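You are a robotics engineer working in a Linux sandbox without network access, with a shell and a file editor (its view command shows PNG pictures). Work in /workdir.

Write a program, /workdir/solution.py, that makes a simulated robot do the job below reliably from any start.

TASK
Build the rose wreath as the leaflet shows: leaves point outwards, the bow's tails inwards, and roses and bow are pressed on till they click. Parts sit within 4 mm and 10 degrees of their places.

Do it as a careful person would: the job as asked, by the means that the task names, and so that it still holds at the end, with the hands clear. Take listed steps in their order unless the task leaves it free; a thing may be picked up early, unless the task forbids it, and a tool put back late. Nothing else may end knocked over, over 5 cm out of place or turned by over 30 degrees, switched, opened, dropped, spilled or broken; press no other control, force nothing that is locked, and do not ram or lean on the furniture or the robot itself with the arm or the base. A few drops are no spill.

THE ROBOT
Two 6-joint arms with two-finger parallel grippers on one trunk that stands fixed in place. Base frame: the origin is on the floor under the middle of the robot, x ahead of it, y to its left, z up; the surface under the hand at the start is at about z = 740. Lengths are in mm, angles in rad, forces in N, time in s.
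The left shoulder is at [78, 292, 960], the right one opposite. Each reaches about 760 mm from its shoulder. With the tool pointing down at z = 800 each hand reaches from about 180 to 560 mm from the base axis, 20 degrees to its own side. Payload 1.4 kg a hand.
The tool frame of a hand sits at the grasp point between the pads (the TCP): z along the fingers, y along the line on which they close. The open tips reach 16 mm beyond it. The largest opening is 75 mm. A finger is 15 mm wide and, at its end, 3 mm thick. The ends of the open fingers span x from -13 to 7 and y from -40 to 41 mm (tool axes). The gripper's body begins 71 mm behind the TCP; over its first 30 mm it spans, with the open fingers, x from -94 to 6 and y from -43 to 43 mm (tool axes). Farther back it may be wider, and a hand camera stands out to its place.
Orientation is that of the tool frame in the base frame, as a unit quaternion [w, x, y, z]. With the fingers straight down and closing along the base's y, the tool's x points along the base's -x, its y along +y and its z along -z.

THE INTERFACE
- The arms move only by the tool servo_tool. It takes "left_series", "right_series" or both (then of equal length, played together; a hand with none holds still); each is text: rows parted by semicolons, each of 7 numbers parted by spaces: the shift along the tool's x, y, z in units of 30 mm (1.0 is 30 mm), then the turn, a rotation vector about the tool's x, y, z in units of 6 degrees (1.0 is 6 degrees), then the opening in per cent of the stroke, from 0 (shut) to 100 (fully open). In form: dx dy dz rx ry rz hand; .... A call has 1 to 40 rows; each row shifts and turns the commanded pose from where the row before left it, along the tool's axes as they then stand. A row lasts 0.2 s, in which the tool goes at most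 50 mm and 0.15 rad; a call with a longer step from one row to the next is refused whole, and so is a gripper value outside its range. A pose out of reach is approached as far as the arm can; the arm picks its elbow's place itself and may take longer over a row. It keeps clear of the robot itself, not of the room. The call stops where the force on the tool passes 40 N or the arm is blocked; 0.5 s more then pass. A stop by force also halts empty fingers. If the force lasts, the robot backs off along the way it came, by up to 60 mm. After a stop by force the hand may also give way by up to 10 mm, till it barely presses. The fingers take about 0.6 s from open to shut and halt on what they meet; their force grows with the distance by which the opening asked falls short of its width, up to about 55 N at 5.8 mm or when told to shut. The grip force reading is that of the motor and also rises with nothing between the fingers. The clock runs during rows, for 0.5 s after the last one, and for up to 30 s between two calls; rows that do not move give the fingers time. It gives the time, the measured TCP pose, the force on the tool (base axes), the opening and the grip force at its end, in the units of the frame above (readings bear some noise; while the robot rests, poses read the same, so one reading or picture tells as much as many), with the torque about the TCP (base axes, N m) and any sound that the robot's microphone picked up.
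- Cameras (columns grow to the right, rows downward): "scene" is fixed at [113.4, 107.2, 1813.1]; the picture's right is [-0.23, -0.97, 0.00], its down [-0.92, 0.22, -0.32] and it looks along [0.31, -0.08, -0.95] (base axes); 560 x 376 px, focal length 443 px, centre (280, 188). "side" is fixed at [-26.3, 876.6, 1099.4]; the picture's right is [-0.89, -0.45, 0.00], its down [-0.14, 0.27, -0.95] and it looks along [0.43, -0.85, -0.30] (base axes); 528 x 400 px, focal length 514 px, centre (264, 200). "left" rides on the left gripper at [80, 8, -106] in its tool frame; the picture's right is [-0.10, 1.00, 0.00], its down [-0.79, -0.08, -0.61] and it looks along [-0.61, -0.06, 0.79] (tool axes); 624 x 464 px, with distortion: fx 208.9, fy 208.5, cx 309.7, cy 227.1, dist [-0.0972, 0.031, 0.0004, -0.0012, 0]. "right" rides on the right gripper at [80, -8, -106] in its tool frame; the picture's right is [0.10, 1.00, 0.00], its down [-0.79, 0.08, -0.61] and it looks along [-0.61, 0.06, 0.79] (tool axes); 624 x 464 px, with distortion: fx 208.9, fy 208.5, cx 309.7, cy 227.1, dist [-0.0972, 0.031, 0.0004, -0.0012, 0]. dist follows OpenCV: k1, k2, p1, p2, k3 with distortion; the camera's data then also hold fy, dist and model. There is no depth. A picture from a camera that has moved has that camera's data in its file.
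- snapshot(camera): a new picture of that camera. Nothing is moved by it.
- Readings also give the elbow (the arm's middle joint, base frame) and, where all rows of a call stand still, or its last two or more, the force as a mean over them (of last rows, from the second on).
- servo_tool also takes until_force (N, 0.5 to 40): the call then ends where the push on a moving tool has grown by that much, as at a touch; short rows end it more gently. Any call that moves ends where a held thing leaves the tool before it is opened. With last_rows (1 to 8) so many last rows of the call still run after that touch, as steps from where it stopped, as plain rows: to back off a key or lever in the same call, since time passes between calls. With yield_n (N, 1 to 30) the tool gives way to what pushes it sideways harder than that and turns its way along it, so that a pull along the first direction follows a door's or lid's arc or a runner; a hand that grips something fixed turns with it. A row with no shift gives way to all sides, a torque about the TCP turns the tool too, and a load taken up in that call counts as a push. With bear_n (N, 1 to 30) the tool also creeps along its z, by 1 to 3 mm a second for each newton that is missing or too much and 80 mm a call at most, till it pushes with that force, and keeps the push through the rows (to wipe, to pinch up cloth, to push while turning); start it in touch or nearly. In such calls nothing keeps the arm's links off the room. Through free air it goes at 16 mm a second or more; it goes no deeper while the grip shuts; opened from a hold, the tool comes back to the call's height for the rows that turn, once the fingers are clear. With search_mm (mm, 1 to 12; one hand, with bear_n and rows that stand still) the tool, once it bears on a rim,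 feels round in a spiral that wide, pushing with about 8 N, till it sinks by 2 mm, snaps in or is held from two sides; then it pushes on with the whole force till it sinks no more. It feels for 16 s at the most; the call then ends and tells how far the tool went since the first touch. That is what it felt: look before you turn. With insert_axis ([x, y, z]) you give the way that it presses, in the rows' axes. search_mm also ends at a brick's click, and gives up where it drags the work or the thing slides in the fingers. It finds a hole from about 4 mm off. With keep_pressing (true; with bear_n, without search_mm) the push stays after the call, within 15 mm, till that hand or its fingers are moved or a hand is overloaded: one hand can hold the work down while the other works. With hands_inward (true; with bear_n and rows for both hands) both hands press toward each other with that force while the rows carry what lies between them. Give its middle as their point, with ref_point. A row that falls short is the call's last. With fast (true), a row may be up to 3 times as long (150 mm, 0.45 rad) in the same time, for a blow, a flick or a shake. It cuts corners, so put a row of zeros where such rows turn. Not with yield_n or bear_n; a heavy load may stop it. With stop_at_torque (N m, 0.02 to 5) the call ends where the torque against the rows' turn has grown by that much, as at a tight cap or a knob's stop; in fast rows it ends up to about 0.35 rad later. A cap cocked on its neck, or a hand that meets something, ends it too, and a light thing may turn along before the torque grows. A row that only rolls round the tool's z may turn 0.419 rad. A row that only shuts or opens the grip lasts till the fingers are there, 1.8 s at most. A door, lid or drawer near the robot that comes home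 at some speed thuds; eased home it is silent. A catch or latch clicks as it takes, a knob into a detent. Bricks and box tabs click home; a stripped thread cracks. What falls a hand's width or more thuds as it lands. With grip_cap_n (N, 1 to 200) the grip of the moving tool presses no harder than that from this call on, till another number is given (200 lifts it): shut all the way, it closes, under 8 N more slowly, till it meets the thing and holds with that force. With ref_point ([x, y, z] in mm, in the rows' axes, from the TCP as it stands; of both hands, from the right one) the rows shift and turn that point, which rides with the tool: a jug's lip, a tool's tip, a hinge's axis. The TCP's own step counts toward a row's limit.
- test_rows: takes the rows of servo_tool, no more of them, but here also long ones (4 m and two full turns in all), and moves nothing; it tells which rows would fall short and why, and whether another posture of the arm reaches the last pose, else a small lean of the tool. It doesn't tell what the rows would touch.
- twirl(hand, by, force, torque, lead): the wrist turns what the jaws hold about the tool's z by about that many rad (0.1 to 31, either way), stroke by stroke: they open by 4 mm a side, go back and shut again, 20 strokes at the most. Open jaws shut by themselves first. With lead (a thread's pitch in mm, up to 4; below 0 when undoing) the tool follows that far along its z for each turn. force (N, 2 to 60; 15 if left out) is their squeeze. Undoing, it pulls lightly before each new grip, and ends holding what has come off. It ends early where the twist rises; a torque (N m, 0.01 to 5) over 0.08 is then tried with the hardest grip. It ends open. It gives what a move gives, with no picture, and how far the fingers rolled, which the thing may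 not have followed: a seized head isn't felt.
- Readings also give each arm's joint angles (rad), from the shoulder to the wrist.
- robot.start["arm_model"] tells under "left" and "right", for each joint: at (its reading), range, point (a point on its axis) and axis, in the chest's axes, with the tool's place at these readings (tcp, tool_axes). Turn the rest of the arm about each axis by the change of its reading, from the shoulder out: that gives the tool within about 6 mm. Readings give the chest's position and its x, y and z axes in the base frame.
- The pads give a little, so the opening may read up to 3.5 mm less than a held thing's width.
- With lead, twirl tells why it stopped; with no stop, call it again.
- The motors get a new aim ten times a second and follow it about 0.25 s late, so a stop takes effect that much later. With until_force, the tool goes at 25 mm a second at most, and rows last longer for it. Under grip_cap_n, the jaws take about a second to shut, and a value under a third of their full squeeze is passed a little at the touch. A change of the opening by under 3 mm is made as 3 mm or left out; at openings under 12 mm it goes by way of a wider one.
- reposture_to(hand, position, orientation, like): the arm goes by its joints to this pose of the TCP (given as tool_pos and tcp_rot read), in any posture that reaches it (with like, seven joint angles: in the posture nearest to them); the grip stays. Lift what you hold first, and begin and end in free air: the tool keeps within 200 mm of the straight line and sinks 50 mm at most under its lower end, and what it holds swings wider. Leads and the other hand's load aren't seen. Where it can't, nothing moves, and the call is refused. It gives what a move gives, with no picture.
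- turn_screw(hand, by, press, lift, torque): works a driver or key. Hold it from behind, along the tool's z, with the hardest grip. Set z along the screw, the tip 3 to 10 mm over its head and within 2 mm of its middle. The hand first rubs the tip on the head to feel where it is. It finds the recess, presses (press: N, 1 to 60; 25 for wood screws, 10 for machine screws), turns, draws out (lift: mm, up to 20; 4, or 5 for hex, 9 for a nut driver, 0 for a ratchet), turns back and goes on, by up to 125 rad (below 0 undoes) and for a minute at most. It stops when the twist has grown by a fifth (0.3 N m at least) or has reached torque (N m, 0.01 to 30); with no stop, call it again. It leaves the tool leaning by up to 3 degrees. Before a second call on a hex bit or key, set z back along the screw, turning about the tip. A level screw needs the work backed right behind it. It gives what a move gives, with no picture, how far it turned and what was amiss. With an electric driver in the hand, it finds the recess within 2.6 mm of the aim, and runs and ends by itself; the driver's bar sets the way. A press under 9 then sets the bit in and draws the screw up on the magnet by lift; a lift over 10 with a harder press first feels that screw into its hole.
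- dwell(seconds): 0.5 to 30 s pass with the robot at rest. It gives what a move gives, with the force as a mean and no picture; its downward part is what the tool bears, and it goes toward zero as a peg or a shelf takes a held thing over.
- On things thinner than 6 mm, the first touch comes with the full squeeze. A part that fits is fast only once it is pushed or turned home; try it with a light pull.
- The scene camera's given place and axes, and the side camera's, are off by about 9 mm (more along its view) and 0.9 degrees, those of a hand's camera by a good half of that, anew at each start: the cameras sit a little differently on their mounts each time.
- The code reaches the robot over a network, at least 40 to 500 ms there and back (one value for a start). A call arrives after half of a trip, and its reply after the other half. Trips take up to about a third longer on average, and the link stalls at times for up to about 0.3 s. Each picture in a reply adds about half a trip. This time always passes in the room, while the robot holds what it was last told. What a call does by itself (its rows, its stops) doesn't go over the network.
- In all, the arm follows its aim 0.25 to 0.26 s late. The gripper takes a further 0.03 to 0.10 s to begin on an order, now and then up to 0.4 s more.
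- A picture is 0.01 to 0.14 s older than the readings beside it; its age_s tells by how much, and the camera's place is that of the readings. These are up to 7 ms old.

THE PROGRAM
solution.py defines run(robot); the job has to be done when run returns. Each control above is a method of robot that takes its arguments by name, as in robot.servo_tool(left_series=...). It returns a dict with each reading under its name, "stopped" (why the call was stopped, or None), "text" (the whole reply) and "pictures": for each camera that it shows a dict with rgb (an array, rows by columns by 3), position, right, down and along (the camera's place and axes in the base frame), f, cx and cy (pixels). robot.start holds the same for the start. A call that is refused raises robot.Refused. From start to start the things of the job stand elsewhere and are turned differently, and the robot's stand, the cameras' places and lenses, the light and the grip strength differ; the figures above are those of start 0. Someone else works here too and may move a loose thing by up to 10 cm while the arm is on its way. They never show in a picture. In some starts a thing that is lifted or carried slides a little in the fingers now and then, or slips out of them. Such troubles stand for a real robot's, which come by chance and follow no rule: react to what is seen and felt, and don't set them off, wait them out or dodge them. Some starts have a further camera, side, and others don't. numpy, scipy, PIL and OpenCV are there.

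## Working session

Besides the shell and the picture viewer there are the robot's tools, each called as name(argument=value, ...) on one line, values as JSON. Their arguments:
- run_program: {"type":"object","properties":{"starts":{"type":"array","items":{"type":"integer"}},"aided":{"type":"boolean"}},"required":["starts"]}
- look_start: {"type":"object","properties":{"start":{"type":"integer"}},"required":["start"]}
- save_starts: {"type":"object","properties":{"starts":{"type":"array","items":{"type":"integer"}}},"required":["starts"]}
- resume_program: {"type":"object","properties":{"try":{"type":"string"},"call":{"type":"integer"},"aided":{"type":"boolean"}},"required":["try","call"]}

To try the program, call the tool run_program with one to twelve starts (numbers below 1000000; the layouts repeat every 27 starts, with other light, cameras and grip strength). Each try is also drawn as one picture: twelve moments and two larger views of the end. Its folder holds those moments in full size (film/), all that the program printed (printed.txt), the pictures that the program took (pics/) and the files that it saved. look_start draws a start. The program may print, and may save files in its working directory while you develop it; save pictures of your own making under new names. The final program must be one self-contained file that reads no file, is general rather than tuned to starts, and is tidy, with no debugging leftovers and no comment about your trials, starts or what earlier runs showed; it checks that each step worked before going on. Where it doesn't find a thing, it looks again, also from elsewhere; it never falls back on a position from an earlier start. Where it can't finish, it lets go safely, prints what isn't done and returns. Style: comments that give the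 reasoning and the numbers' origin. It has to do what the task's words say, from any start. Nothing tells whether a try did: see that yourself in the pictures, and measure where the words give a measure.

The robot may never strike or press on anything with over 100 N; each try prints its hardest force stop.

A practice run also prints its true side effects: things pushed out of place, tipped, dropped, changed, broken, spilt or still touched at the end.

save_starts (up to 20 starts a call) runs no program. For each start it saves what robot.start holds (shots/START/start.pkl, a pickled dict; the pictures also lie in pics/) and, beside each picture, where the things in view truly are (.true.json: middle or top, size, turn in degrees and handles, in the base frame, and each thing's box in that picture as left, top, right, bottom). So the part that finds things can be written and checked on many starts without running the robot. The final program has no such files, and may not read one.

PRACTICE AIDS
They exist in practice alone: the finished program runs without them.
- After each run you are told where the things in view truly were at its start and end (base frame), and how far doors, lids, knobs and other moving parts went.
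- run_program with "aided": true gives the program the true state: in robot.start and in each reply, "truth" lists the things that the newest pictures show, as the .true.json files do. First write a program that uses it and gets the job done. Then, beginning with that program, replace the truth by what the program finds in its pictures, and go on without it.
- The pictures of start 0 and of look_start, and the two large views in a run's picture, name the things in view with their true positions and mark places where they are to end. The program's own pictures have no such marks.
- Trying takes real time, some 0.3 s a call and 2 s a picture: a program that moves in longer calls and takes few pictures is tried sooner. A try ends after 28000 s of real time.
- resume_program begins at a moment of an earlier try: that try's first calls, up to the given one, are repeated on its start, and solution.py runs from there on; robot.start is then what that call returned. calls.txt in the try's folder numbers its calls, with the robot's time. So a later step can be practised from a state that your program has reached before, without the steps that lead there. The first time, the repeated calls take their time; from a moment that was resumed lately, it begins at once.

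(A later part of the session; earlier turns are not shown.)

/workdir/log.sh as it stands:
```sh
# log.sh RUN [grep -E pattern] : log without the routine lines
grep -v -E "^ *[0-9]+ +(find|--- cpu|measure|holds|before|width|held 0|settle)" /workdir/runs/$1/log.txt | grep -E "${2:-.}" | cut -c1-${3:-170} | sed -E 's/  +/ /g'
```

run_program(starts=[151,152,153,154,155,157,158,159,166,174,175,177], aided=true)

```text
start 151: the program ran to its end; ended at 2352 s after 1200 calls; force stops 0; side effects: none; picture: runs/064_start151/film.png
truly, at the start (base frame, mm): looped wreath arc middle [574.0, 35.0, 751.0], turned -72.0 degrees; plain wreath arc middle [544.0, 355.0, 765.0], turned 71.0 degrees; plain wreath arc middle [451.0, 309.0, 765.0], turned -111.0 degrees; plain wreath arc middle [387.0, 333.0, 765.0], turned -111.0 degrees; leaf sprig middle [521.0, -394.0, 742.0], turned -163.0 degrees; leaf sprig middle [477.0, -210.0, 759.0], turned 0.0 degrees; leaf sprig middle [391.0, -434.0, 742.0], turned 175.0 degrees; leaf sprig middle [562.0, -104.0, 745.0], turned 129.0 degrees; leaf sprig middle [348.0, 0.0, 742.0], turned -107.0 degrees; wreath rose middle [264.0, 109.0, 756.0], turned 19.0 degrees; wreath rose middle [463.0, -70.0, 756.0], turned -53.0 degrees; wreath rose middle [393.0, -230.0, 770.0], turned 1.0 degrees; wreath rose middle [530.0, -271.0, 770.0], turned -18.0 degrees; wreath rose middle [281.0, -207.0, 757.0], turned -141.0 degrees; wreath rose middle [321.0, -72.0, 756.0], turned 173.0 degrees; satin bow middle [254.0, 326.0, 755.0], turned -106.0 degrees
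truly, at the end (base frame, mm): looped wreath arc middle [433.0, 54.0, 751.0], turned -89.0 degrees; plain wreath arc middle [346.0, 124.0, 751.0], turned 1.0 degrees; plain wreath arc middle [277.0, 54.0, 751.0], turned 91.0 degrees; plain wreath arc middle [346.0, -16.0, 751.0], turned -179.0 degrees; leaf sprig middle [348.0, -55.0, 759.0], turned -89.0 degrees; leaf sprig middle [444.0, 5.0, 759.0], turned -27.0 degrees; leaf sprig middle [238.0, 52.0, 759.0], turned -179.0 degrees; leaf sprig middle [344.0, 163.0, 759.0], turned 91.0 degrees; leaf sprig middle [442.0, 107.0, 759.0], turned 29.0 degrees; wreath rose middle [317.0, -20.0, 770.0], turned 31.0 degrees; wreath rose middle [376.0, 128.0, 770.0], turned 22.0 degrees; wreath rose middle [272.0, 84.0, 770.0], turned -23.0 degrees; wreath rose middle [274.0, 22.0, 770.0], turned -19.0 degrees; wreath rose middle [379.0, -20.0, 770.0], turned 109.0 degrees; wreath rose middle [314.0, 128.0, 770.0], turned 77.0 degrees; satin bow middle [408.0, 55.0, 769.0], turned -89.0 degrees
Setback: the leaf is not where it was
The wreath is built.
GOOD 1.3 mm 0 deg

start 152: the program ran to its end; ended at 2049 s after 1081 calls; force stops 0; side effects: none; picture: runs/064_start152/film.png
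truly, at the start (base frame, mm): looped wreath arc middle [582.0, 224.0, 751.0], turned -177.0 degrees; plain wreath arc middle [577.0, 547.0, 765.0], turned 108.0 degrees; plain wreath arc middle [461.0, 487.0, 765.0], turned -100.0 degrees; plain wreath arc middle [364.0, 453.0, 765.0], turned -104.0 degrees; leaf sprig middle [450.0, 92.0, 742.0], turned 75.0 degrees; leaf sprig middle [477.0, -110.0, 759.0], turned 0.0 degrees; leaf sprig middle [508.0, -321.0, 742.0], turned -33.0 degrees; leaf sprig middle [369.0, 152.0, 742.0], turned 126.0 degrees; leaf sprig middle [605.0, 74.0, 742.0], turned -118.0 degrees; wreath rose middle [284.0, 148.0, 756.0], turned -8.0 degrees; wreath rose middle [512.0, 3.0, 770.0], turned -152.0 degrees; wreath rose middle [394.0, -94.0, 770.0], turned -23.0 degrees; wreath rose middle [544.0, -245.0, 757.0], turned -102.0 degrees; wreath rose middle [388.0, -202.0, 770.0], turned -122.0 degrees; wreath rose middle [319.0, -173.0, 770.0], turned -89.0 degrees; satin bow middle [366.0, 259.0, 754.0], turned 174.0 degrees
truly, at the end (base frame, mm): looped wreath arc middle [431.0, 127.0, 751.0], turned -91.0 degrees; plain wreath arc middle [342.0, 62.0, 751.0], turned 178.0 degrees; plain wreath arc middle [348.0, 201.0, 751.0], turned -2.0 degrees; plain wreath arc middle [276.0, 135.0, 751.0], turned 89.0 degrees; leaf sprig middle [349.0, 240.0, 759.0], turned 88.0 degrees; leaf sprig middle [237.0, 135.0, 759.0], turned 179.0 degrees; leaf sprig middle [442.0, 180.0, 759.0], turned 27.0 degrees; leaf sprig middle [440.0, 77.0, 759.0], turned -29.0 degrees; leaf sprig middle [342.0, 22.0, 759.0], turned -92.0 degrees; wreath rose middle [378.0, 204.0, 770.0], turned 84.0 degrees; wreath rose middle [273.0, 165.0, 770.0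], turned -14.0 degrees; wreath rose middle [312.0, 59.0, 770.0], turned 28.0 degrees; wreath rose middle [271.0, 102.0, 770.0], turned 73.0 degrees; wreath rose middle [375.0, 56.0, 770.0], turned 132.0 degrees; wreath rose middle [316.0, 206.0, 770.0], turned 65.0 degrees; satin bow middle [406.0, 129.0, 769.0], turned -91.0 degrees
The wreath is built.
GOOD 3.0 mm 1 deg

start 153: the program ran to its end; ended at 1993 s after 1112 calls; force stops 0; side effects: none; picture: runs/064_start153/film.png
truly, at the start (base frame, mm): looped wreath arc middle [579.0, 57.0, 751.0], turned 150.0 degrees; plain wreath arc middle [618.0, 422.0, 762.0], turned 117.0 degrees; plain wreath arc middle [509.0, 401.0, 765.0], turned -75.0 degrees; plain wreath arc middle [443.0, 384.0, 765.0], turned -75.0 degrees; leaf sprig middle [304.0, -292.0, 742.0], turned 59.0 degrees; leaf sprig middle [527.0, -210.0, 759.0], turned 0.0 degrees; leaf sprig middle [309.0, -129.0, 742.0], turned -89.0 degrees; leaf sprig middle [639.0, -54.0, 742.0], turned -2.0 degrees; leaf sprig middle [342.0, -27.0, 742.0], turned 105.0 degrees; wreath rose middle [464.0, -67.0, 756.0], turned -174.0 degrees; wreath rose middle [502.0, -137.0, 770.0], turned -123.0 degrees; wreath rose middle [438.0, -154.0, 770.0], turned -178.0 degrees; wreath rose middle [578.0, -354.0, 756.0], turned 50.0 degrees; wreath rose middle [459.0, -314.0, 770.0], turned 173.0 degrees; wreath rose middle [629.0, -274.0, 757.0], turned -105.0 degrees; satin bow middle [343.0, 391.0, 768.0], turned -31.0 degrees
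truly, at the end (base frame, mm): looped wreath arc middle [304.0, 54.0, 751.0], turned 78.0 degrees; plain wreath arc middle [374.0, -33.0, 751.0], turned 169.0 degrees; plain wreath arc middle [404.0, 103.0, 751.0], turned -12.0 degrees; plain wreath arc middle [457.0, 20.0, 751.0], turned -101.0 degrees; leaf sprig middle [304.0, 105.0, 759.0], turned 140.0 degrees; leaf sprig middle [496.0, 13.0, 759.0], turned -11.0 degrees; leaf sprig middle [284.0, 5.0, 759.0], turned -164.0 degrees; leaf sprig middle [411.0, 142.0, 759.0], turned 78.0 degrees; leaf sprig middle [368.0, -72.0, 759.0], turned -101.0 degrees; wreath rose middle [344.0, -31.0, 770.0], turned 46.0 degrees; wreath rose middle [455.0, -10.0, 770.0], turned -59.0 degrees; wreath rose middle [434.0, 101.0, 770.0], turned 168.0 degrees; wreath rose middle [405.0, -43.0, 770.0], turned 122.0 degrees; wreath rose middle [468.0, 51.0, 770.0], turned 162.0 degrees; wreath rose middle [373.0, 114.0, 770.0], turned -94.0 degrees; satin bow middle [328.0, 48.0, 769.0], turned 78.0 degrees
The wreath is built.
GOOD 1.3 mm 1 deg

start 154: the program ran to its end; ended at 2262 s after 1190 calls; force stops 0; side effects: none; picture: runs/064_start154/film.png
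truly, at the start (base frame, mm): looped wreath arc middle [586.0, -6.0, 751.0], turned -99.0 degrees; plain wreath arc middle [584.0, 383.0, 762.0], turned 87.0 degrees; plain wreath arc middle [476.0, 337.0, 765.0], turned -88.0 degrees; plain wreath arc middle [408.0, 335.0, 765.0], turned -88.0 degrees; leaf sprig middle [537.0, 134.0, 742.0], turned 4.0 degrees; leaf sprig middle [477.0, -260.0, 759.0], turned 0.0 degrees; leaf sprig middle [412.0, -462.0, 742.0], turned -172.0 degrees; leaf sprig middle [649.0, -362.0, 742.0], turned -91.0 degrees; leaf sprig middle [545.0, -437.0, 742.0], turned 137.0 degrees; wreath rose middle [628.0, -162.0, 756.0], turned -115.0 degrees; wreath rose middle [276.0, -309.0, 756.0], turned -153.0 degrees; wreath rose middle [402.0, -260.0, 770.0], turned -90.0 degrees; wreath rose middle [375.0, 46.0, 756.0], turned -178.0 degrees; wreath rose middle [393.0, -112.0, 756.0], turned 45.0 degrees; wreath rose middle [323.0, -76.0, 756.0], turned -174.0 degrees; satin bow middle [294.0, 408.0, 757.0], turned 67.0 degrees
truly, at the end (base frame, mm): looped wreath arc middle [437.0, -10.0, 751.0], turned -89.0 degrees; plain wreath arc middle [351.0, 61.0, 751.0], turned 0.0 degrees; plain wreath arc middle [350.0, -79.0, 751.0], turned 179.0 degrees; plain wreath arc middle [281.0, -7.0, 751.0], turned 91.0 degrees; leaf sprig middle [447.0, 42.0, 759.0], turned 29.0 degrees; leaf sprig middle [350.0, 101.0, 759.0], turned 90.0 degrees; leaf sprig middle [242.0, -9.0, 759.0], turned -179.0 degrees; leaf sprig middle [448.0, -60.0, 759.0], turned -27.0 degrees; leaf sprig middle [351.0, -118.0, 759.0], turned -91.0 degrees; wreath rose middle [320.0, -83.0, 770.0], turned 164.0 degrees; wreath rose middle [381.0, 65.0, 770.0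], turned -8.0 degrees; wreath rose middle [277.0, 22.0, 770.0], turned 82.0 degrees; wreath rose middle [277.0, -40.0, 770.0], turned -81.0 degrees; wreath rose middle [319.0, 65.0, 770.0], turned -150.0 degrees; wreath rose middle [382.0, -83.0, 770.0], turned 91.0 degrees; satin bow middle [412.0, -9.0, 769.0], turned -89.0 degrees
The wreath is built.
GOOD 3.2 mm 2 deg

start 155: the program ran to its end; ended at 2121 s after 1019 calls; force stops 0; side effects: none; picture: runs/064_start155/film.png
truly, at the start (base frame, mm): looped wreath arc middle [549.0, 151.0, 751.0], turned -75.0 degrees; plain wreath arc middle [530.0, 309.0, 762.0], turned -28.0 degrees; plain wreath arc middle [435.0, 434.0, 765.0], turned -102.0 degrees; plain wreath arc middle [369.0, 449.0, 765.0], turned -102.0 degrees; leaf sprig middle [687.0, -223.0, 742.0], turned 66.0 degrees; leaf sprig middle [477.0, -160.0, 759.0], turned 0.0 degrees; leaf sprig middle [463.0, 27.0, 742.0], turned 112.0 degrees; leaf sprig middle [562.0, -146.0, 749.0], turned -159.0 degrees; leaf sprig middle [422.0, -340.0, 742.0], turned -9.0 degrees; wreath rose middle [284.0, -68.0, 758.0], turned 43.0 degrees; wreath rose middle [491.0, -335.0, 756.0], turned 67.0 degrees; wreath rose middle [381.0, -107.0, 770.0], turned 76.0 degrees; wreath rose middle [350.0, 48.0, 756.0], turned -59.0 degrees; wreath rose middle [541.0, 0.0, 756.0], turned -34.0 degrees; wreath rose middle [281.0, -287.0, 756.0], turned 16.0 degrees; satin bow middle [307.0, 563.0, 768.0], turned -159.0 degrees
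truly, at the end (base frame, mm): looped wreath arc middle [279.0, 126.0, 751.0], turned 61.0 degrees; plain wreath arc middle [413.0, 47.0, 751.0], turned -119.0 degrees; plain wreath arc middle [388.0, 143.0, 751.0], turned -29.0 degrees; plain wreath arc middle [318.0, 22.0, 751.0], turned 150.0 degrees; leaf sprig middle [244.0, 85.0, 759.0], turned 179.0 degrees; leaf sprig middle [295.0, 175.0, 759.0], turned 123.0 degrees; leaf sprig middle [406.0, 178.0, 759.0], turned 61.0 degrees; leaf sprig middle [299.0, -13.0, 759.0], turned -120.0 degrees; leaf sprig middle [448.0, 29.0, 759.0], turned -29.0 degrees; wreath rose middle [416.0, 132.0, 770.0], turned 132.0 degrees; wreath rose middle [290.0, 33.0, 770.0], turned -32.0 degrees; wreath rose middle [402.0, 19.0, 770.0], turned -70.0 degrees; wreath rose middle [362.0, 162.0, 770.0], turned 106.0 degrees; wreath rose middle [433.0, 74.0, 770.0], turned -97.0 degrees; wreath rose middle [344.0, 3.0, 770.0], turned -67.0 degrees; satin bow middle [300.0, 113.0, 769.0], turned 61.0 degrees
The wreath is built.
GOOD 1.8 mm 1 deg

start 157: the program ran to its end; ended at 2310 s after 1213 calls; force stops 0; side effects: none; picture: runs/064_start157/film.png
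truly, at the start (base frame, mm): looped wreath arc middle [531.0, 8.0, 751.0], turned -116.0 degrees; plain wreath arc middle [506.0, 256.0, 762.0], turned 36.0 degrees; plain wreath arc middle [388.0, 271.0, 765.0], turned -87.0 degrees; plain wreath arc middle [320.0, 267.0, 765.0], turned -87.0 degrees; leaf sprig middle [587.0, -371.0, 742.0], turned 3.0 degrees; leaf sprig middle [427.0, -310.0, 759.0], turned 0.0 degrees; leaf sprig middle [257.0, -441.0, 742.0], turned -14.0 degrees; leaf sprig middle [344.0, -98.0, 742.0], turned 162.0 degrees; leaf sprig middle [421.0, -144.0, 742.0], turned -141.0 degrees; wreath rose middle [253.0, -255.0, 770.0], turned -31.0 degrees; wreath rose middle [578.0, -246.0, 756.0], turned -180.0 degrees; wreath rose middle [352.0, -310.0, 770.0], turned -90.0 degrees; wreath rose middle [346.0, -484.0, 756.0], turned 105.0 degrees; wreath rose middle [221.0, 36.0, 756.0], turned -126.0 degrees; wreath rose middle [495.0, -449.0, 756.0], turned -10.0 degrees; satin bow middle [414.0, 90.0, 754.0], turned -89.0 degrees
truly, at the end (base frame, mm): looped wreath arc middle [426.0, 5.0, 751.0], turned -89.0 degrees; plain wreath arc middle [340.0, 75.0, 751.0], turned 1.0 degrees; plain wreath arc middle [339.0, -64.0, 751.0], turned -179.0 degrees; plain wreath arc middle [270.0, 5.0, 751.0], turned 91.0 degrees; leaf sprig middle [231.0, 4.0, 759.0], turned -179.0 degrees; leaf sprig middle [338.0, 114.0, 759.0], turned 91.0 degrees; leaf sprig middle [437.0, -45.0, 759.0], turned -27.0 degrees; leaf sprig middle [435.0, 58.0, 759.0], turned 29.0 degrees; leaf sprig middle [342.0, -104.0, 759.0], turned -89.0 degrees; wreath rose middle [266.0, 35.0, 770.0], turned -62.0 degrees; wreath rose middle [370.0, 79.0, 770.0],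 turned 128.0 degrees; wreath rose middle [310.0, -69.0, 770.0], turned 100.0 degrees; wreath rose middle [372.0, -68.0, 770.0], turned 55.0 degrees; wreath rose middle [307.0, 79.0, 770.0], turned 20.0 degrees; wreath rose middle [266.0, -27.0, 770.0], turned -141.0 degrees; satin bow middle [401.0, 6.0, 769.0], turned -88.0 degrees
Setback: the plain arc was not gripped well
The wreath is built.
GOOD 1.2 mm 1 deg

start 158: the program ran to its end; ended at 1999 s after 1024 calls; force stops 0; side effects: none; picture: runs/064_start158/film.png
truly, at the start (base frame, mm): looped wreath arc middle [528.0, 29.0, 751.0], turned 61.0 degrees; plain wreath arc middle [608.0, 261.0, 751.0], turned -77.0 degrees; plain wreath arc middle [435.0, 350.0, 765.0], turned -94.0 degrees; plain wreath arc middle [367.0, 355.0, 765.0], turned -94.0 degrees; leaf sprig middle [606.0, -304.0, 742.0], turned -73.0 degrees; leaf sprig middle [477.0, -210.0, 759.0], turned 0.0 degrees; leaf sprig middle [357.0, -401.0, 742.0], turned 160.0 degrees; leaf sprig middle [594.0, -376.0, 742.0], turned -162.0 degrees; leaf sprig middle [462.0, -385.0, 742.0], turned -15.0 degrees; wreath rose middle [380.0, 179.0, 756.0], turned 157.0 degrees; wreath rose middle [272.0, -303.0, 756.0], turned -71.0 degrees; wreath rose middle [398.0, -223.0, 770.0], turned -131.0 degrees; wreath rose middle [305.0, -162.0, 770.0], turned 161.0 degrees; wreath rose middle [305.0, 38.0, 756.0], turned -68.0 degrees; wreath rose middle [378.0, -49.0, 756.0], turned 72.0 degrees; satin bow middle [283.0, 134.0, 754.0], turned 46.0 degrees
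truly, at the end (base frame, mm): looped wreath arc middle [364.0, 104.0, 751.0], turned -15.0 degrees; plain wreath arc middle [274.0, 40.0, 751.0], turned 75.0 degrees; plain wreath arc middle [408.0, 1.0, 751.0], turned -105.0 degrees; plain wreath arc middle [321.0, -46.0, 751.0], turned 164.0 degrees; leaf sprig middle [315.0, 128.0, 759.0], turned 103.0 degrees; leaf sprig middle [446.0, -8.0, 759.0], turned -15.0 degrees; leaf sprig middle [312.0, -85.0, 759.0], turned -106.0 degrees; leaf sprig middle [235.0, 49.0, 759.0], turned 165.0 degrees; leaf sprig middle [414.0, 102.0, 759.0], turned 47.0 degrees; wreath rose middle [277.0, 70.0, 770.0], turned 165.0 degrees; wreath rose middle [291.0, -42.0, 770.0], turned -83.0 degrees; wreath rose middle [404.0, -29.0, 770.0], turned 122.0 degrees; wreath rose middle [420.0, 32.0, 770.0], turned 115.0 degrees; wreath rose middle [262.0, 10.0, 770.0], turned 138.0 degrees; wreath rose middle [351.0, -59.0, 770.0], turned -63.0 degrees; satin bow middle [356.0, 81.0, 769.0], turned -15.0 degrees
The wreath is built.
GOOD 2.1 mm 1 deg

start 159: the program ran to its end; ended at 2325 s after 1266 calls; force stops 1, the hardest at 40 N; side effects: none; picture: runs/064_start159/film.png
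truly, at the start (base frame, mm): looped wreath arc middle [556.0, 111.0, 751.0], turned -110.0 degrees; plain wreath arc middle [365.0, 225.0, 751.0], turned 22.0 degrees; plain wreath arc middle [489.0, 467.0, 765.0], turned -83.0 degrees; plain wreath arc middle [421.0, 460.0, 765.0], turned -83.0 degrees; leaf sprig middle [307.0, 136.0, 742.0], turned 10.0 degrees; leaf sprig middle [477.0, -110.0, 759.0], turned 0.0 degrees; leaf sprig middle [355.0, -320.0, 742.0], turned 168.0 degrees; leaf sprig middle [403.0, -245.0, 750.0], turned 39.0 degrees; leaf sprig middle [532.0, -153.0, 759.0], turned 0.0 degrees; wreath rose middle [449.0, 76.0, 756.0], turned 29.0 degrees; wreath rose middle [609.0, -205.0, 756.0], turned 44.0 degrees; wreath rose middle [402.0, -110.0, 770.0], turned -90.0 degrees; wreath rose middle [282.0, -97.0, 758.0], turned 154.0 degrees; wreath rose middle [504.0, 240.0, 756.0], turned 38.0 degrees; wreath rose middle [484.0, -296.0, 756.0], turned 47.0 degrees; satin bow middle [317.0, 509.0, 767.0], turned 52.0 degrees
truly, at the end (base frame, mm): looped wreath arc middle [305.0, 202.0, 751.0], turned 29.0 degrees; plain wreath arc middle [378.0, 64.0, 751.0], turned -151.0 degrees; plain wreath arc middle [407.0, 159.0, 751.0], turned -61.0 degrees; plain wreath arc middle [284.0, 93.0, 751.0], turned 119.0 degrees; leaf sprig middle [343.0, 235.0, 759.0], turned 91.0 degrees; leaf sprig middle [250.0, 73.0, 759.0], turned -151.0 degrees; leaf sprig middle [398.0, 30.0, 759.0], turned -61.0 degrees; leaf sprig middle [441.0, 179.0, 759.0], turned 29.0 degrees; leaf sprig middle [254.0, 185.0, 759.0], turned 147.0 degrees; wreath rose middle [425.0, 135.0, 770.0], turned 39.0 degrees; wreath rose middle [354.0, 46.0, 770.0], turned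 162.0 degrees; wreath rose middle [266.0, 117.0, 770.0], turned -137.0 degrees; wreath rose middle [395.0, 189.0, 770.0], turned -67.0 degrees; wreath rose middle [408.0, 76.0, 770.0], turned 14.0 degrees; wreath rose middle [296.0, 63.0, 770.0], turned 35.0 degrees; satin bow middle [316.0, 179.0, 769.0], turned 29.0 degrees
Setback: the leaf was not gripped well
Setback: the leaf is not where it was
The wreath is built.
GOOD 1.4 mm 0 deg

start 166: the program ran to its end; ended at 2575 s after 1405 calls; force stops 0; side effects: none; picture: runs/064_start166/film.png
truly, at the start (base frame, mm): looped wreath arc middle [667.0, 16.0, 751.0], turned -39.0 degrees; plain wreath arc middle [656.0, 368.0, 763.0], turned -77.0 degrees; plain wreath arc middle [559.0, 295.0, 765.0], turned -82.0 degrees; plain wreath arc middle [492.0, 286.0, 765.0], turned -82.0 degrees; leaf sprig middle [488.0, 47.0, 742.0], turned -40.0 degrees; leaf sprig middle [577.0, -310.0, 759.0], turned 0.0 degrees; leaf sprig middle [738.0, -128.0, 742.0], turned -42.0 degrees; leaf sprig middle [520.0, -491.0, 742.0], turned 99.0 degrees; leaf sprig middle [601.0, -123.0, 742.0], turned 117.0 degrees; wreath rose middle [723.0, -438.0, 756.0], turned -149.0 degrees; wreath rose middle [379.0, -382.0, 756.0], turned 110.0 degrees; wreath rose middle [502.0, -310.0, 770.0], turned -90.0 degrees; wreath rose middle [497.0, -221.0, 770.0], turned -116.0 degrees; wreath rose middle [486.0, -111.0, 756.0], turned -132.0 degrees; wreath rose middle [359.0, -187.0, 756.0], turned 6.0 degrees; satin bow middle [529.0, 152.0, 759.0], turned -61.0 degrees
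truly, at the end (base frame, mm): looped wreath arc middle [521.0, -54.0, 751.0], turned -88.0 degrees; plain wreath arc middle [434.0, 13.0, 751.0], turned 3.0 degrees; plain wreath arc middle [437.0, -126.0, 751.0], turned -177.0 degrees; plain wreath arc middle [366.0, -59.0, 751.0], turned 92.0 degrees; leaf sprig middle [430.0, 52.0, 759.0], turned 93.0 degrees; leaf sprig middle [533.0, -103.0, 759.0], turned -26.0 degrees; leaf sprig middle [326.0, -62.0, 759.0], turned -178.0 degrees; leaf sprig middle [440.0, -165.0, 759.0], turned -87.0 degrees; leaf sprig middle [529.0, 0.0, 759.0], turned 30.0 degrees; wreath rose middle [361.0, -29.0, 770.0], turned -18.0 degrees; wreath rose middle [407.0, -132.0, 770.0], turned 67.0 degrees; wreath rose middle [463.0, 19.0, 770.0], turned 176.0 degrees; wreath rose middle [470.0, -128.0, 770.0], turned -13.0 degrees; wreath rose middle [401.0, 15.0, 770.0], turned 149.0 degrees; wreath rose middle [363.0, -92.0, 770.0], turned 17.0 degrees; satin bow middle [497.0, -53.0, 769.0], turned -88.0 degrees
Setback: the right arm is held up
The wreath is built.
GOOD 2.6 mm 1 deg

start 174: the program ran to its end; ended at 2300 s after 1275 calls; force stops 0; side effects: none; picture: runs/064_start174/film.png
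truly, at the start (base frame, mm): looped wreath arc middle [617.0, -67.0, 751.0], turned 125.0 degrees; plain wreath arc middle [600.0, 117.0, 751.0], turned -175.0 degrees; plain wreath arc middle [546.0, 271.0, 765.0], turned -102.0 degrees; plain wreath arc middle [480.0, 285.0, 765.0], turned -102.0 degrees; leaf sprig middle [482.0, -10.0, 742.0], turned -19.0 degrees; leaf sprig middle [577.0, -310.0, 759.0], turned 0.0 degrees; leaf sprig middle [610.0, -471.0, 742.0], turned 176.0 degrees; leaf sprig middle [429.0, -102.0, 742.0], turned -17.0 degrees; leaf sprig middle [388.0, -516.0, 742.0], turned -118.0 degrees; wreath rose middle [468.0, -482.0, 756.0], turned -101.0 degrees; wreath rose middle [367.0, -258.0, 756.0], turned 119.0 degrees; wreath rose middle [502.0, -310.0, 770.0], turned -90.0 degrees; wreath rose middle [545.0, -460.0, 756.0], turned 172.0 degrees; wreath rose middle [730.0, -249.0, 756.0], turned -156.0 degrees; wreath rose middle [691.0, -396.0, 756.0], turned 93.0 degrees; satin bow middle [437.0, 146.0, 754.0], turned -50.0 degrees
truly, at the end (base frame, mm): looped wreath arc middle [374.0, 62.0, 751.0], turned 91.0 degrees; plain wreath arc middle [459.0, -8.0, 751.0], turned -179.0 degrees; plain wreath arc middle [459.0, 132.0, 751.0], turned 1.0 degrees; plain wreath arc middle [528.0, 62.0, 751.0], turned -89.0 degrees; leaf sprig middle [567.0, 64.0, 759.0], turned 1.0 degrees; leaf sprig middle [457.0, 171.0, 759.0], turned 91.0 degrees; leaf sprig middle [461.0, -47.0, 759.0], turned -89.0 degrees; leaf sprig middle [364.0, 9.0, 759.0], turned -151.0 degrees; leaf sprig middle [362.0, 112.0, 759.0], turned 153.0 degrees; wreath rose middle [429.0, -12.0, 770.0], turned 176.0 degrees; wreath rose middle [489.0, 136.0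, 770.0], turned 116.0 degrees; wreath rose middle [533.0, 32.0, 770.0], turned 4.0 degrees; wreath rose middle [492.0, -11.0, 770.0], turned 123.0 degrees; wreath rose middle [532.0, 94.0, 770.0], turned -105.0 degrees; wreath rose middle [426.0, 135.0, 770.0], turned 97.0 degrees; satin bow middle [398.0, 61.0, 769.0], turned 91.0 degrees
The wreath is built.
GOOD 2.5 mm 0 deg

start 175: the program ran to its end; ended at 2905 s after 1443 calls; force stops 1, the hardest at 40 N; side effects: none; picture: runs/064_start175/film.png
truly, at the start (base frame, mm): looped wreath arc middle [686.0, -23.0, 751.0], turned -119.0 degrees; plain wreath arc middle [670.0, 271.0, 760.0], turned -99.0 degrees; plain wreath arc middle [556.0, 251.0, 765.0], turned -85.0 degrees; plain wreath arc middle [488.0, 245.0, 765.0], turned -85.0 degrees; leaf sprig middle [395.0, -339.0, 749.0], turned -8.0 degrees; leaf sprig middle [577.0, -260.0, 759.0], turned 0.0 degrees; leaf sprig middle [631.0, -452.0, 742.0], turned 11.0 degrees; leaf sprig middle [492.0, -41.0, 742.0], turned 109.0 degrees; leaf sprig middle [573.0, -71.0, 742.0], turned -91.0 degrees; wreath rose middle [441.0, -404.0, 756.0], turned -63.0 degrees; wreath rose middle [642.0, -233.0, 770.0], turned -8.0 degrees; wreath rose middle [496.0, -216.0, 770.0], turned 52.0 degrees; wreath rose middle [513.0, -444.0, 756.0], turned -166.0 degrees; wreath rose middle [380.0, -10.0, 756.0], turned -44.0 degrees; wreath rose middle [535.0, -357.0, 770.0], turned 105.0 degrees; satin bow middle [536.0, 94.0, 754.0], turned 73.0 degrees
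truly, at the end (base frame, mm): looped wreath arc middle [527.0, -6.0, 751.0], turned -75.0 degrees; plain wreath arc middle [376.0, -44.0, 751.0], turned 104.0 degrees; plain wreath arc middle [427.0, 41.0, 751.0], turned 15.0 degrees; plain wreath arc middle [459.0, -96.0, 751.0], turned -166.0 degrees; leaf sprig middle [550.0, -52.0, 759.0], turned -13.0 degrees; leaf sprig middle [523.0, 47.0, 759.0], turned 43.0 degrees; leaf sprig middle [416.0, 78.0, 759.0], turned 105.0 degrees; leaf sprig middle [470.0, -133.0, 759.0], turned -76.0 degrees; leaf sprig middle [338.0, -55.0, 759.0], turned -166.0 degrees; wreath rose middle [431.0, -107.0, 770.0], turned 24.0 degrees; wreath rose middle [455.0, 52.0, 770.0], turned -39.0 degrees; wreath rose middle [365.0, -16.0, 770.0], turned 175.0 degrees; wreath rose middle [395.0, 36.0, 770.0], turned 150.0 degrees; wreath rose middle [380.0, -76.0, 770.0], turned 170.0 degrees; wreath rose middle [492.0, -91.0, 770.0], turned 85.0 degrees; satin bow middle [503.0, -11.0, 769.0], turned -75.0 degrees
Setback: stopped in row 4 (left hand): the force on the tool passed its limit at 40 N (the readings are from after the stop); the commanded pose is now the measured one
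Setback: the plain arc was not gripped well
The wreath is built.
GOOD 1.3 mm 1 deg

start 177: the program ran to its end; ended at 1851 s after 1016 calls; force stops 0; side effects: none; picture: runs/064_start177/film.png
truly, at the start (base frame, mm): looped wreath arc middle [500.0, 90.0, 751.0], turned 66.0 degrees; plain wreath arc middle [313.0, 167.0, 751.0], turned -75.0 degrees; plain wreath arc middle [384.0, 347.0, 765.0], turned -95.0 degrees; plain wreath arc middle [317.0, 354.0, 765.0], turned -95.0 degrees; leaf sprig middle [576.0, -295.0, 742.0], turned -89.0 degrees; leaf sprig middle [427.0, -160.0, 759.0], turned 0.0 degrees; leaf sprig middle [396.0, 53.0, 742.0], turned 7.0 degrees; leaf sprig middle [209.0, -138.0, 742.0], turned -178.0 degrees; leaf sprig middle [563.0, -35.0, 742.0], turned 49.0 degrees; wreath rose middle [414.0, -78.0, 770.0], turned -69.0 degrees; wreath rose middle [360.0, -343.0, 756.0], turned -178.0 degrees; wreath rose middle [383.0, -217.0, 770.0], turned 82.0 degrees; wreath rose middle [257.0, -310.0, 756.0], turned 13.0 degrees; wreath rose middle [282.0, 44.0, 756.0], turned 90.0 degrees; wreath rose middle [298.0, -225.0, 770.0], turned 171.0 degrees; satin bow middle [468.0, 213.0, 762.0], turned 82.0 degrees
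truly, at the end (base frame, mm): looped wreath arc middle [279.0, 112.0, 751.0], turned 65.0 degrees; plain wreath arc middle [386.0, 136.0, 751.0], turned -25.0 degrees; plain wreath arc middle [417.0, 43.0, 751.0], turned -115.0 degrees; plain wreath arc middle [324.0, 11.0, 751.0], turned 155.0 degrees; leaf sprig middle [454.0, 28.0, 759.0], turned -25.0 degrees; leaf sprig middle [290.0, 161.0, 759.0], turned 127.0 degrees; leaf sprig middle [309.0, -25.0, 759.0], turned -115.0 degrees; leaf sprig middle [247.0, 68.0, 759.0], turned -177.0 degrees; leaf sprig middle [402.0, 173.0, 759.0], turned 65.0 degrees; wreath rose middle [415.0, 127.0, 770.0], turned -147.0 degrees; wreath rose middle [296.0, 21.0, 770.0], turned 73.0 degrees; wreath rose middle [408.0, 15.0, 770.0], turned -157.0 degrees; wreath rose middle [352.0, -6.0, 770.0], turned 160.0 degrees; wreath rose middle [359.0, 154.0, 770.0], turned 6.0 degrees; wreath rose middle [435.0, 71.0, 770.0], turned 155.0 degrees; satin bow middle [300.0, 100.0, 769.0], turned 66.0 degrees
The wreath is built.
GOOD 2.8 mm 1 deg
```

```bash
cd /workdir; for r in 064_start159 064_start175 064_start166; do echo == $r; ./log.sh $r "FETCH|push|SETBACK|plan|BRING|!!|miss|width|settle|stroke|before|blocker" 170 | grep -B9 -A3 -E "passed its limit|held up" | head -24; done
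```

```text
== 064_start159
 279 BRING 1.2 seat (2, 0) [384.8 61.9 759.9] lean 7 room 0.12
 338 FETCH leaf [ 360.5 -316.2 741.4] tilt 33
 344 plan 1.0 right grip 0 cost 0.2 lean 26 room 0.51 at [ 359.4 -315.7 741.6]
 358 miss [ 0.5 -0.9 -0.4] [-0.5 0. 0.4]
 361 BRING 0.5 seat (2, 1) [395. 39.3 782.1] lean 7 room 0.20
 395 FETCH leaf [ 406.9 -239.9 748.8] tilt 62
 400 blocker None
 400 plan 8.8 right grip 4 cost 2.0 lean 40 room 0.53 at [ 404.1 -238. 749.5]
 407 miss [-0.6 -0.9 0.4] [ 0.6 0. -0.4]
 408 !! ['stopped in row 1 (right hand): the force on the tool passed its limit at 40 N (the readings are from after the stop); the commanded pose is now the measured o
 410 SETBACK the leaf was not gripped well
 410 FETCH leaf [ 404.5 -238.6 749.5] tilt 62
 415 blocker None
== 064_start175
 208 FETCH plain [677.3 262.7 761.3] tilt 18
 213 blocker None
 213 push 6.3 instead of inf left [677.9 339.2 744.8] [ 30.6 -57.4 0. ] [ 0.6 -0. -0.8]
 228 stroke [ 0.9 -5.6 16.1 -9.3 -1.4 6.8] [-0. -0. 2.5]
 230 stroke [ 6.9 -2.6 12.4 -8.2 -0.3 6.2] [-0.2 5.9 1.8]
 232 stroke [ 7.5 2.1 5.8 -3.6 -5.5 8.7] [0.3 2.7 1.8]
 235 FETCH plain [700.6 217.4 760.8] tilt 19
 240 blocker None
 240 push 5.5 instead of inf left [679.8 263.6 745.4] [61.2 21.9 0. ] [ 0.5 -0.5 -0.7]
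 248 !! ['stopped in row 4 (left hand): the force on the tool passed its limit at 40 N (the readings are from after the stop); the commanded pose is now the measured on
 248 SETBACK stopped in row 4 (left hand): the force on the tool passed its limit at 40 N (the readings are from after the stop); the commanded pose is now the measured o
 248 FETCH plain [697.1 216.8 758.3] tilt 13
 253 blocker None
 253 push 5.2 instead of inf left [683.1 261.2 743.5] [40.5 50.8 0. ] [ 0.6 -0.1 -0.8]
== 064_start166
 487 FETCH leaf [708.6 -93.6 741.4] tilt 35
 492 blocker None
 492 push 5.2 instead of 14.6 right [698.7 -74.8 747.2] [-37.5 -40.3 0. ] [ 0.7 0.2 -0.7]
 512 stroke [ 0.8 -2.6 9.7 -5.9 -0.5 0.9] [ 0.9 -0.1 4.6]
 514 stroke [-0.5 -3. 13.6 -3. -1.2 -4.9] [1.2 2.4 1.9]
 516 stroke [-1.6 -5.4 22.1 -2.1 -2.5 -5.9] [2.2 2.1 2.1]
 519 FETCH leaf [ 682.4 -129.1 740.2] tilt 34
 528 blocker None
 528 plan 14.6 right grip 3 cost 5.8 lean 58 room 0.34 at [ 708.4 -101.7 741.5]
 539 SETBACK the right arm is held up
 539 FETCH leaf [ 709.6 -102.5 741.4] tilt 34
 544 blocker None
 544 plan 14.5 right grip 3 cost 5.8 lean 57 room 0.34 at [ 708.6 -103. 741.1]
```

```bash
cd /workdir && ls && wc -l src/*.py && cat final.py && diff -rq src src_064
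```

```text
arcs.py
ba.py
ba_run.py
build.py
cal1.py
cal2.py
cal3.py
check.py
dev.py
ed.py
exps
final.py
findtest.py
fing.py
fit_leaf.py
fit_rb.py
hard.py
kin0.py
leaves.py
lg.sh
lib.py
log.sh
mkset.py
montage.py
pics
plot.py
pushes.py
r.sh
raw.py
reach.py
reach2.py
rect.py
refind.py
roses.py
runs
seen.py
shapefit.py
shapes0.py
shots
side.py
solution.py
src
src_056
src_057
src_058
src_059
src_060
src_061
src_062
src_064
src_old2
src_old3
sset.py
start0
t_.py
tmp
truth.py
v.py
verd.py
views.py
why.py
wit.py
   202 src/a_base.py
   240 src/b_arm.py
   329 src/c_vision.py
   142 src/d_shapes.py
   132 src/e_calib.py
   111 src/f_space.py
   234 src/fa_find.py
   321 src/g_grasps.py
   282 src/h_bench.py
   170 src/i_wreath.py
   218 src/j_fitting.py
   417 src/k_build.py
  2798 total
# final.py: solution.py without any development lines
import glob,re
src=''
for f in sorted(glob.glob('/workdir/src/*.py')):
    src+=''.join(l for l in open(f) if '#DEV' not in l).rstrip('\n')+'\n\n\n'
src=src.rstrip('\n')+'\n'
compile(src,'solution.py','exec'); assert not re.search(r'\b(say|mark|checkpoint)\(|DEV',src)
open('/workdir/solution.py','w').write(src); print(len(src.split('\n')),'lines, longest',max(map(len,src.split('\n'))))
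```

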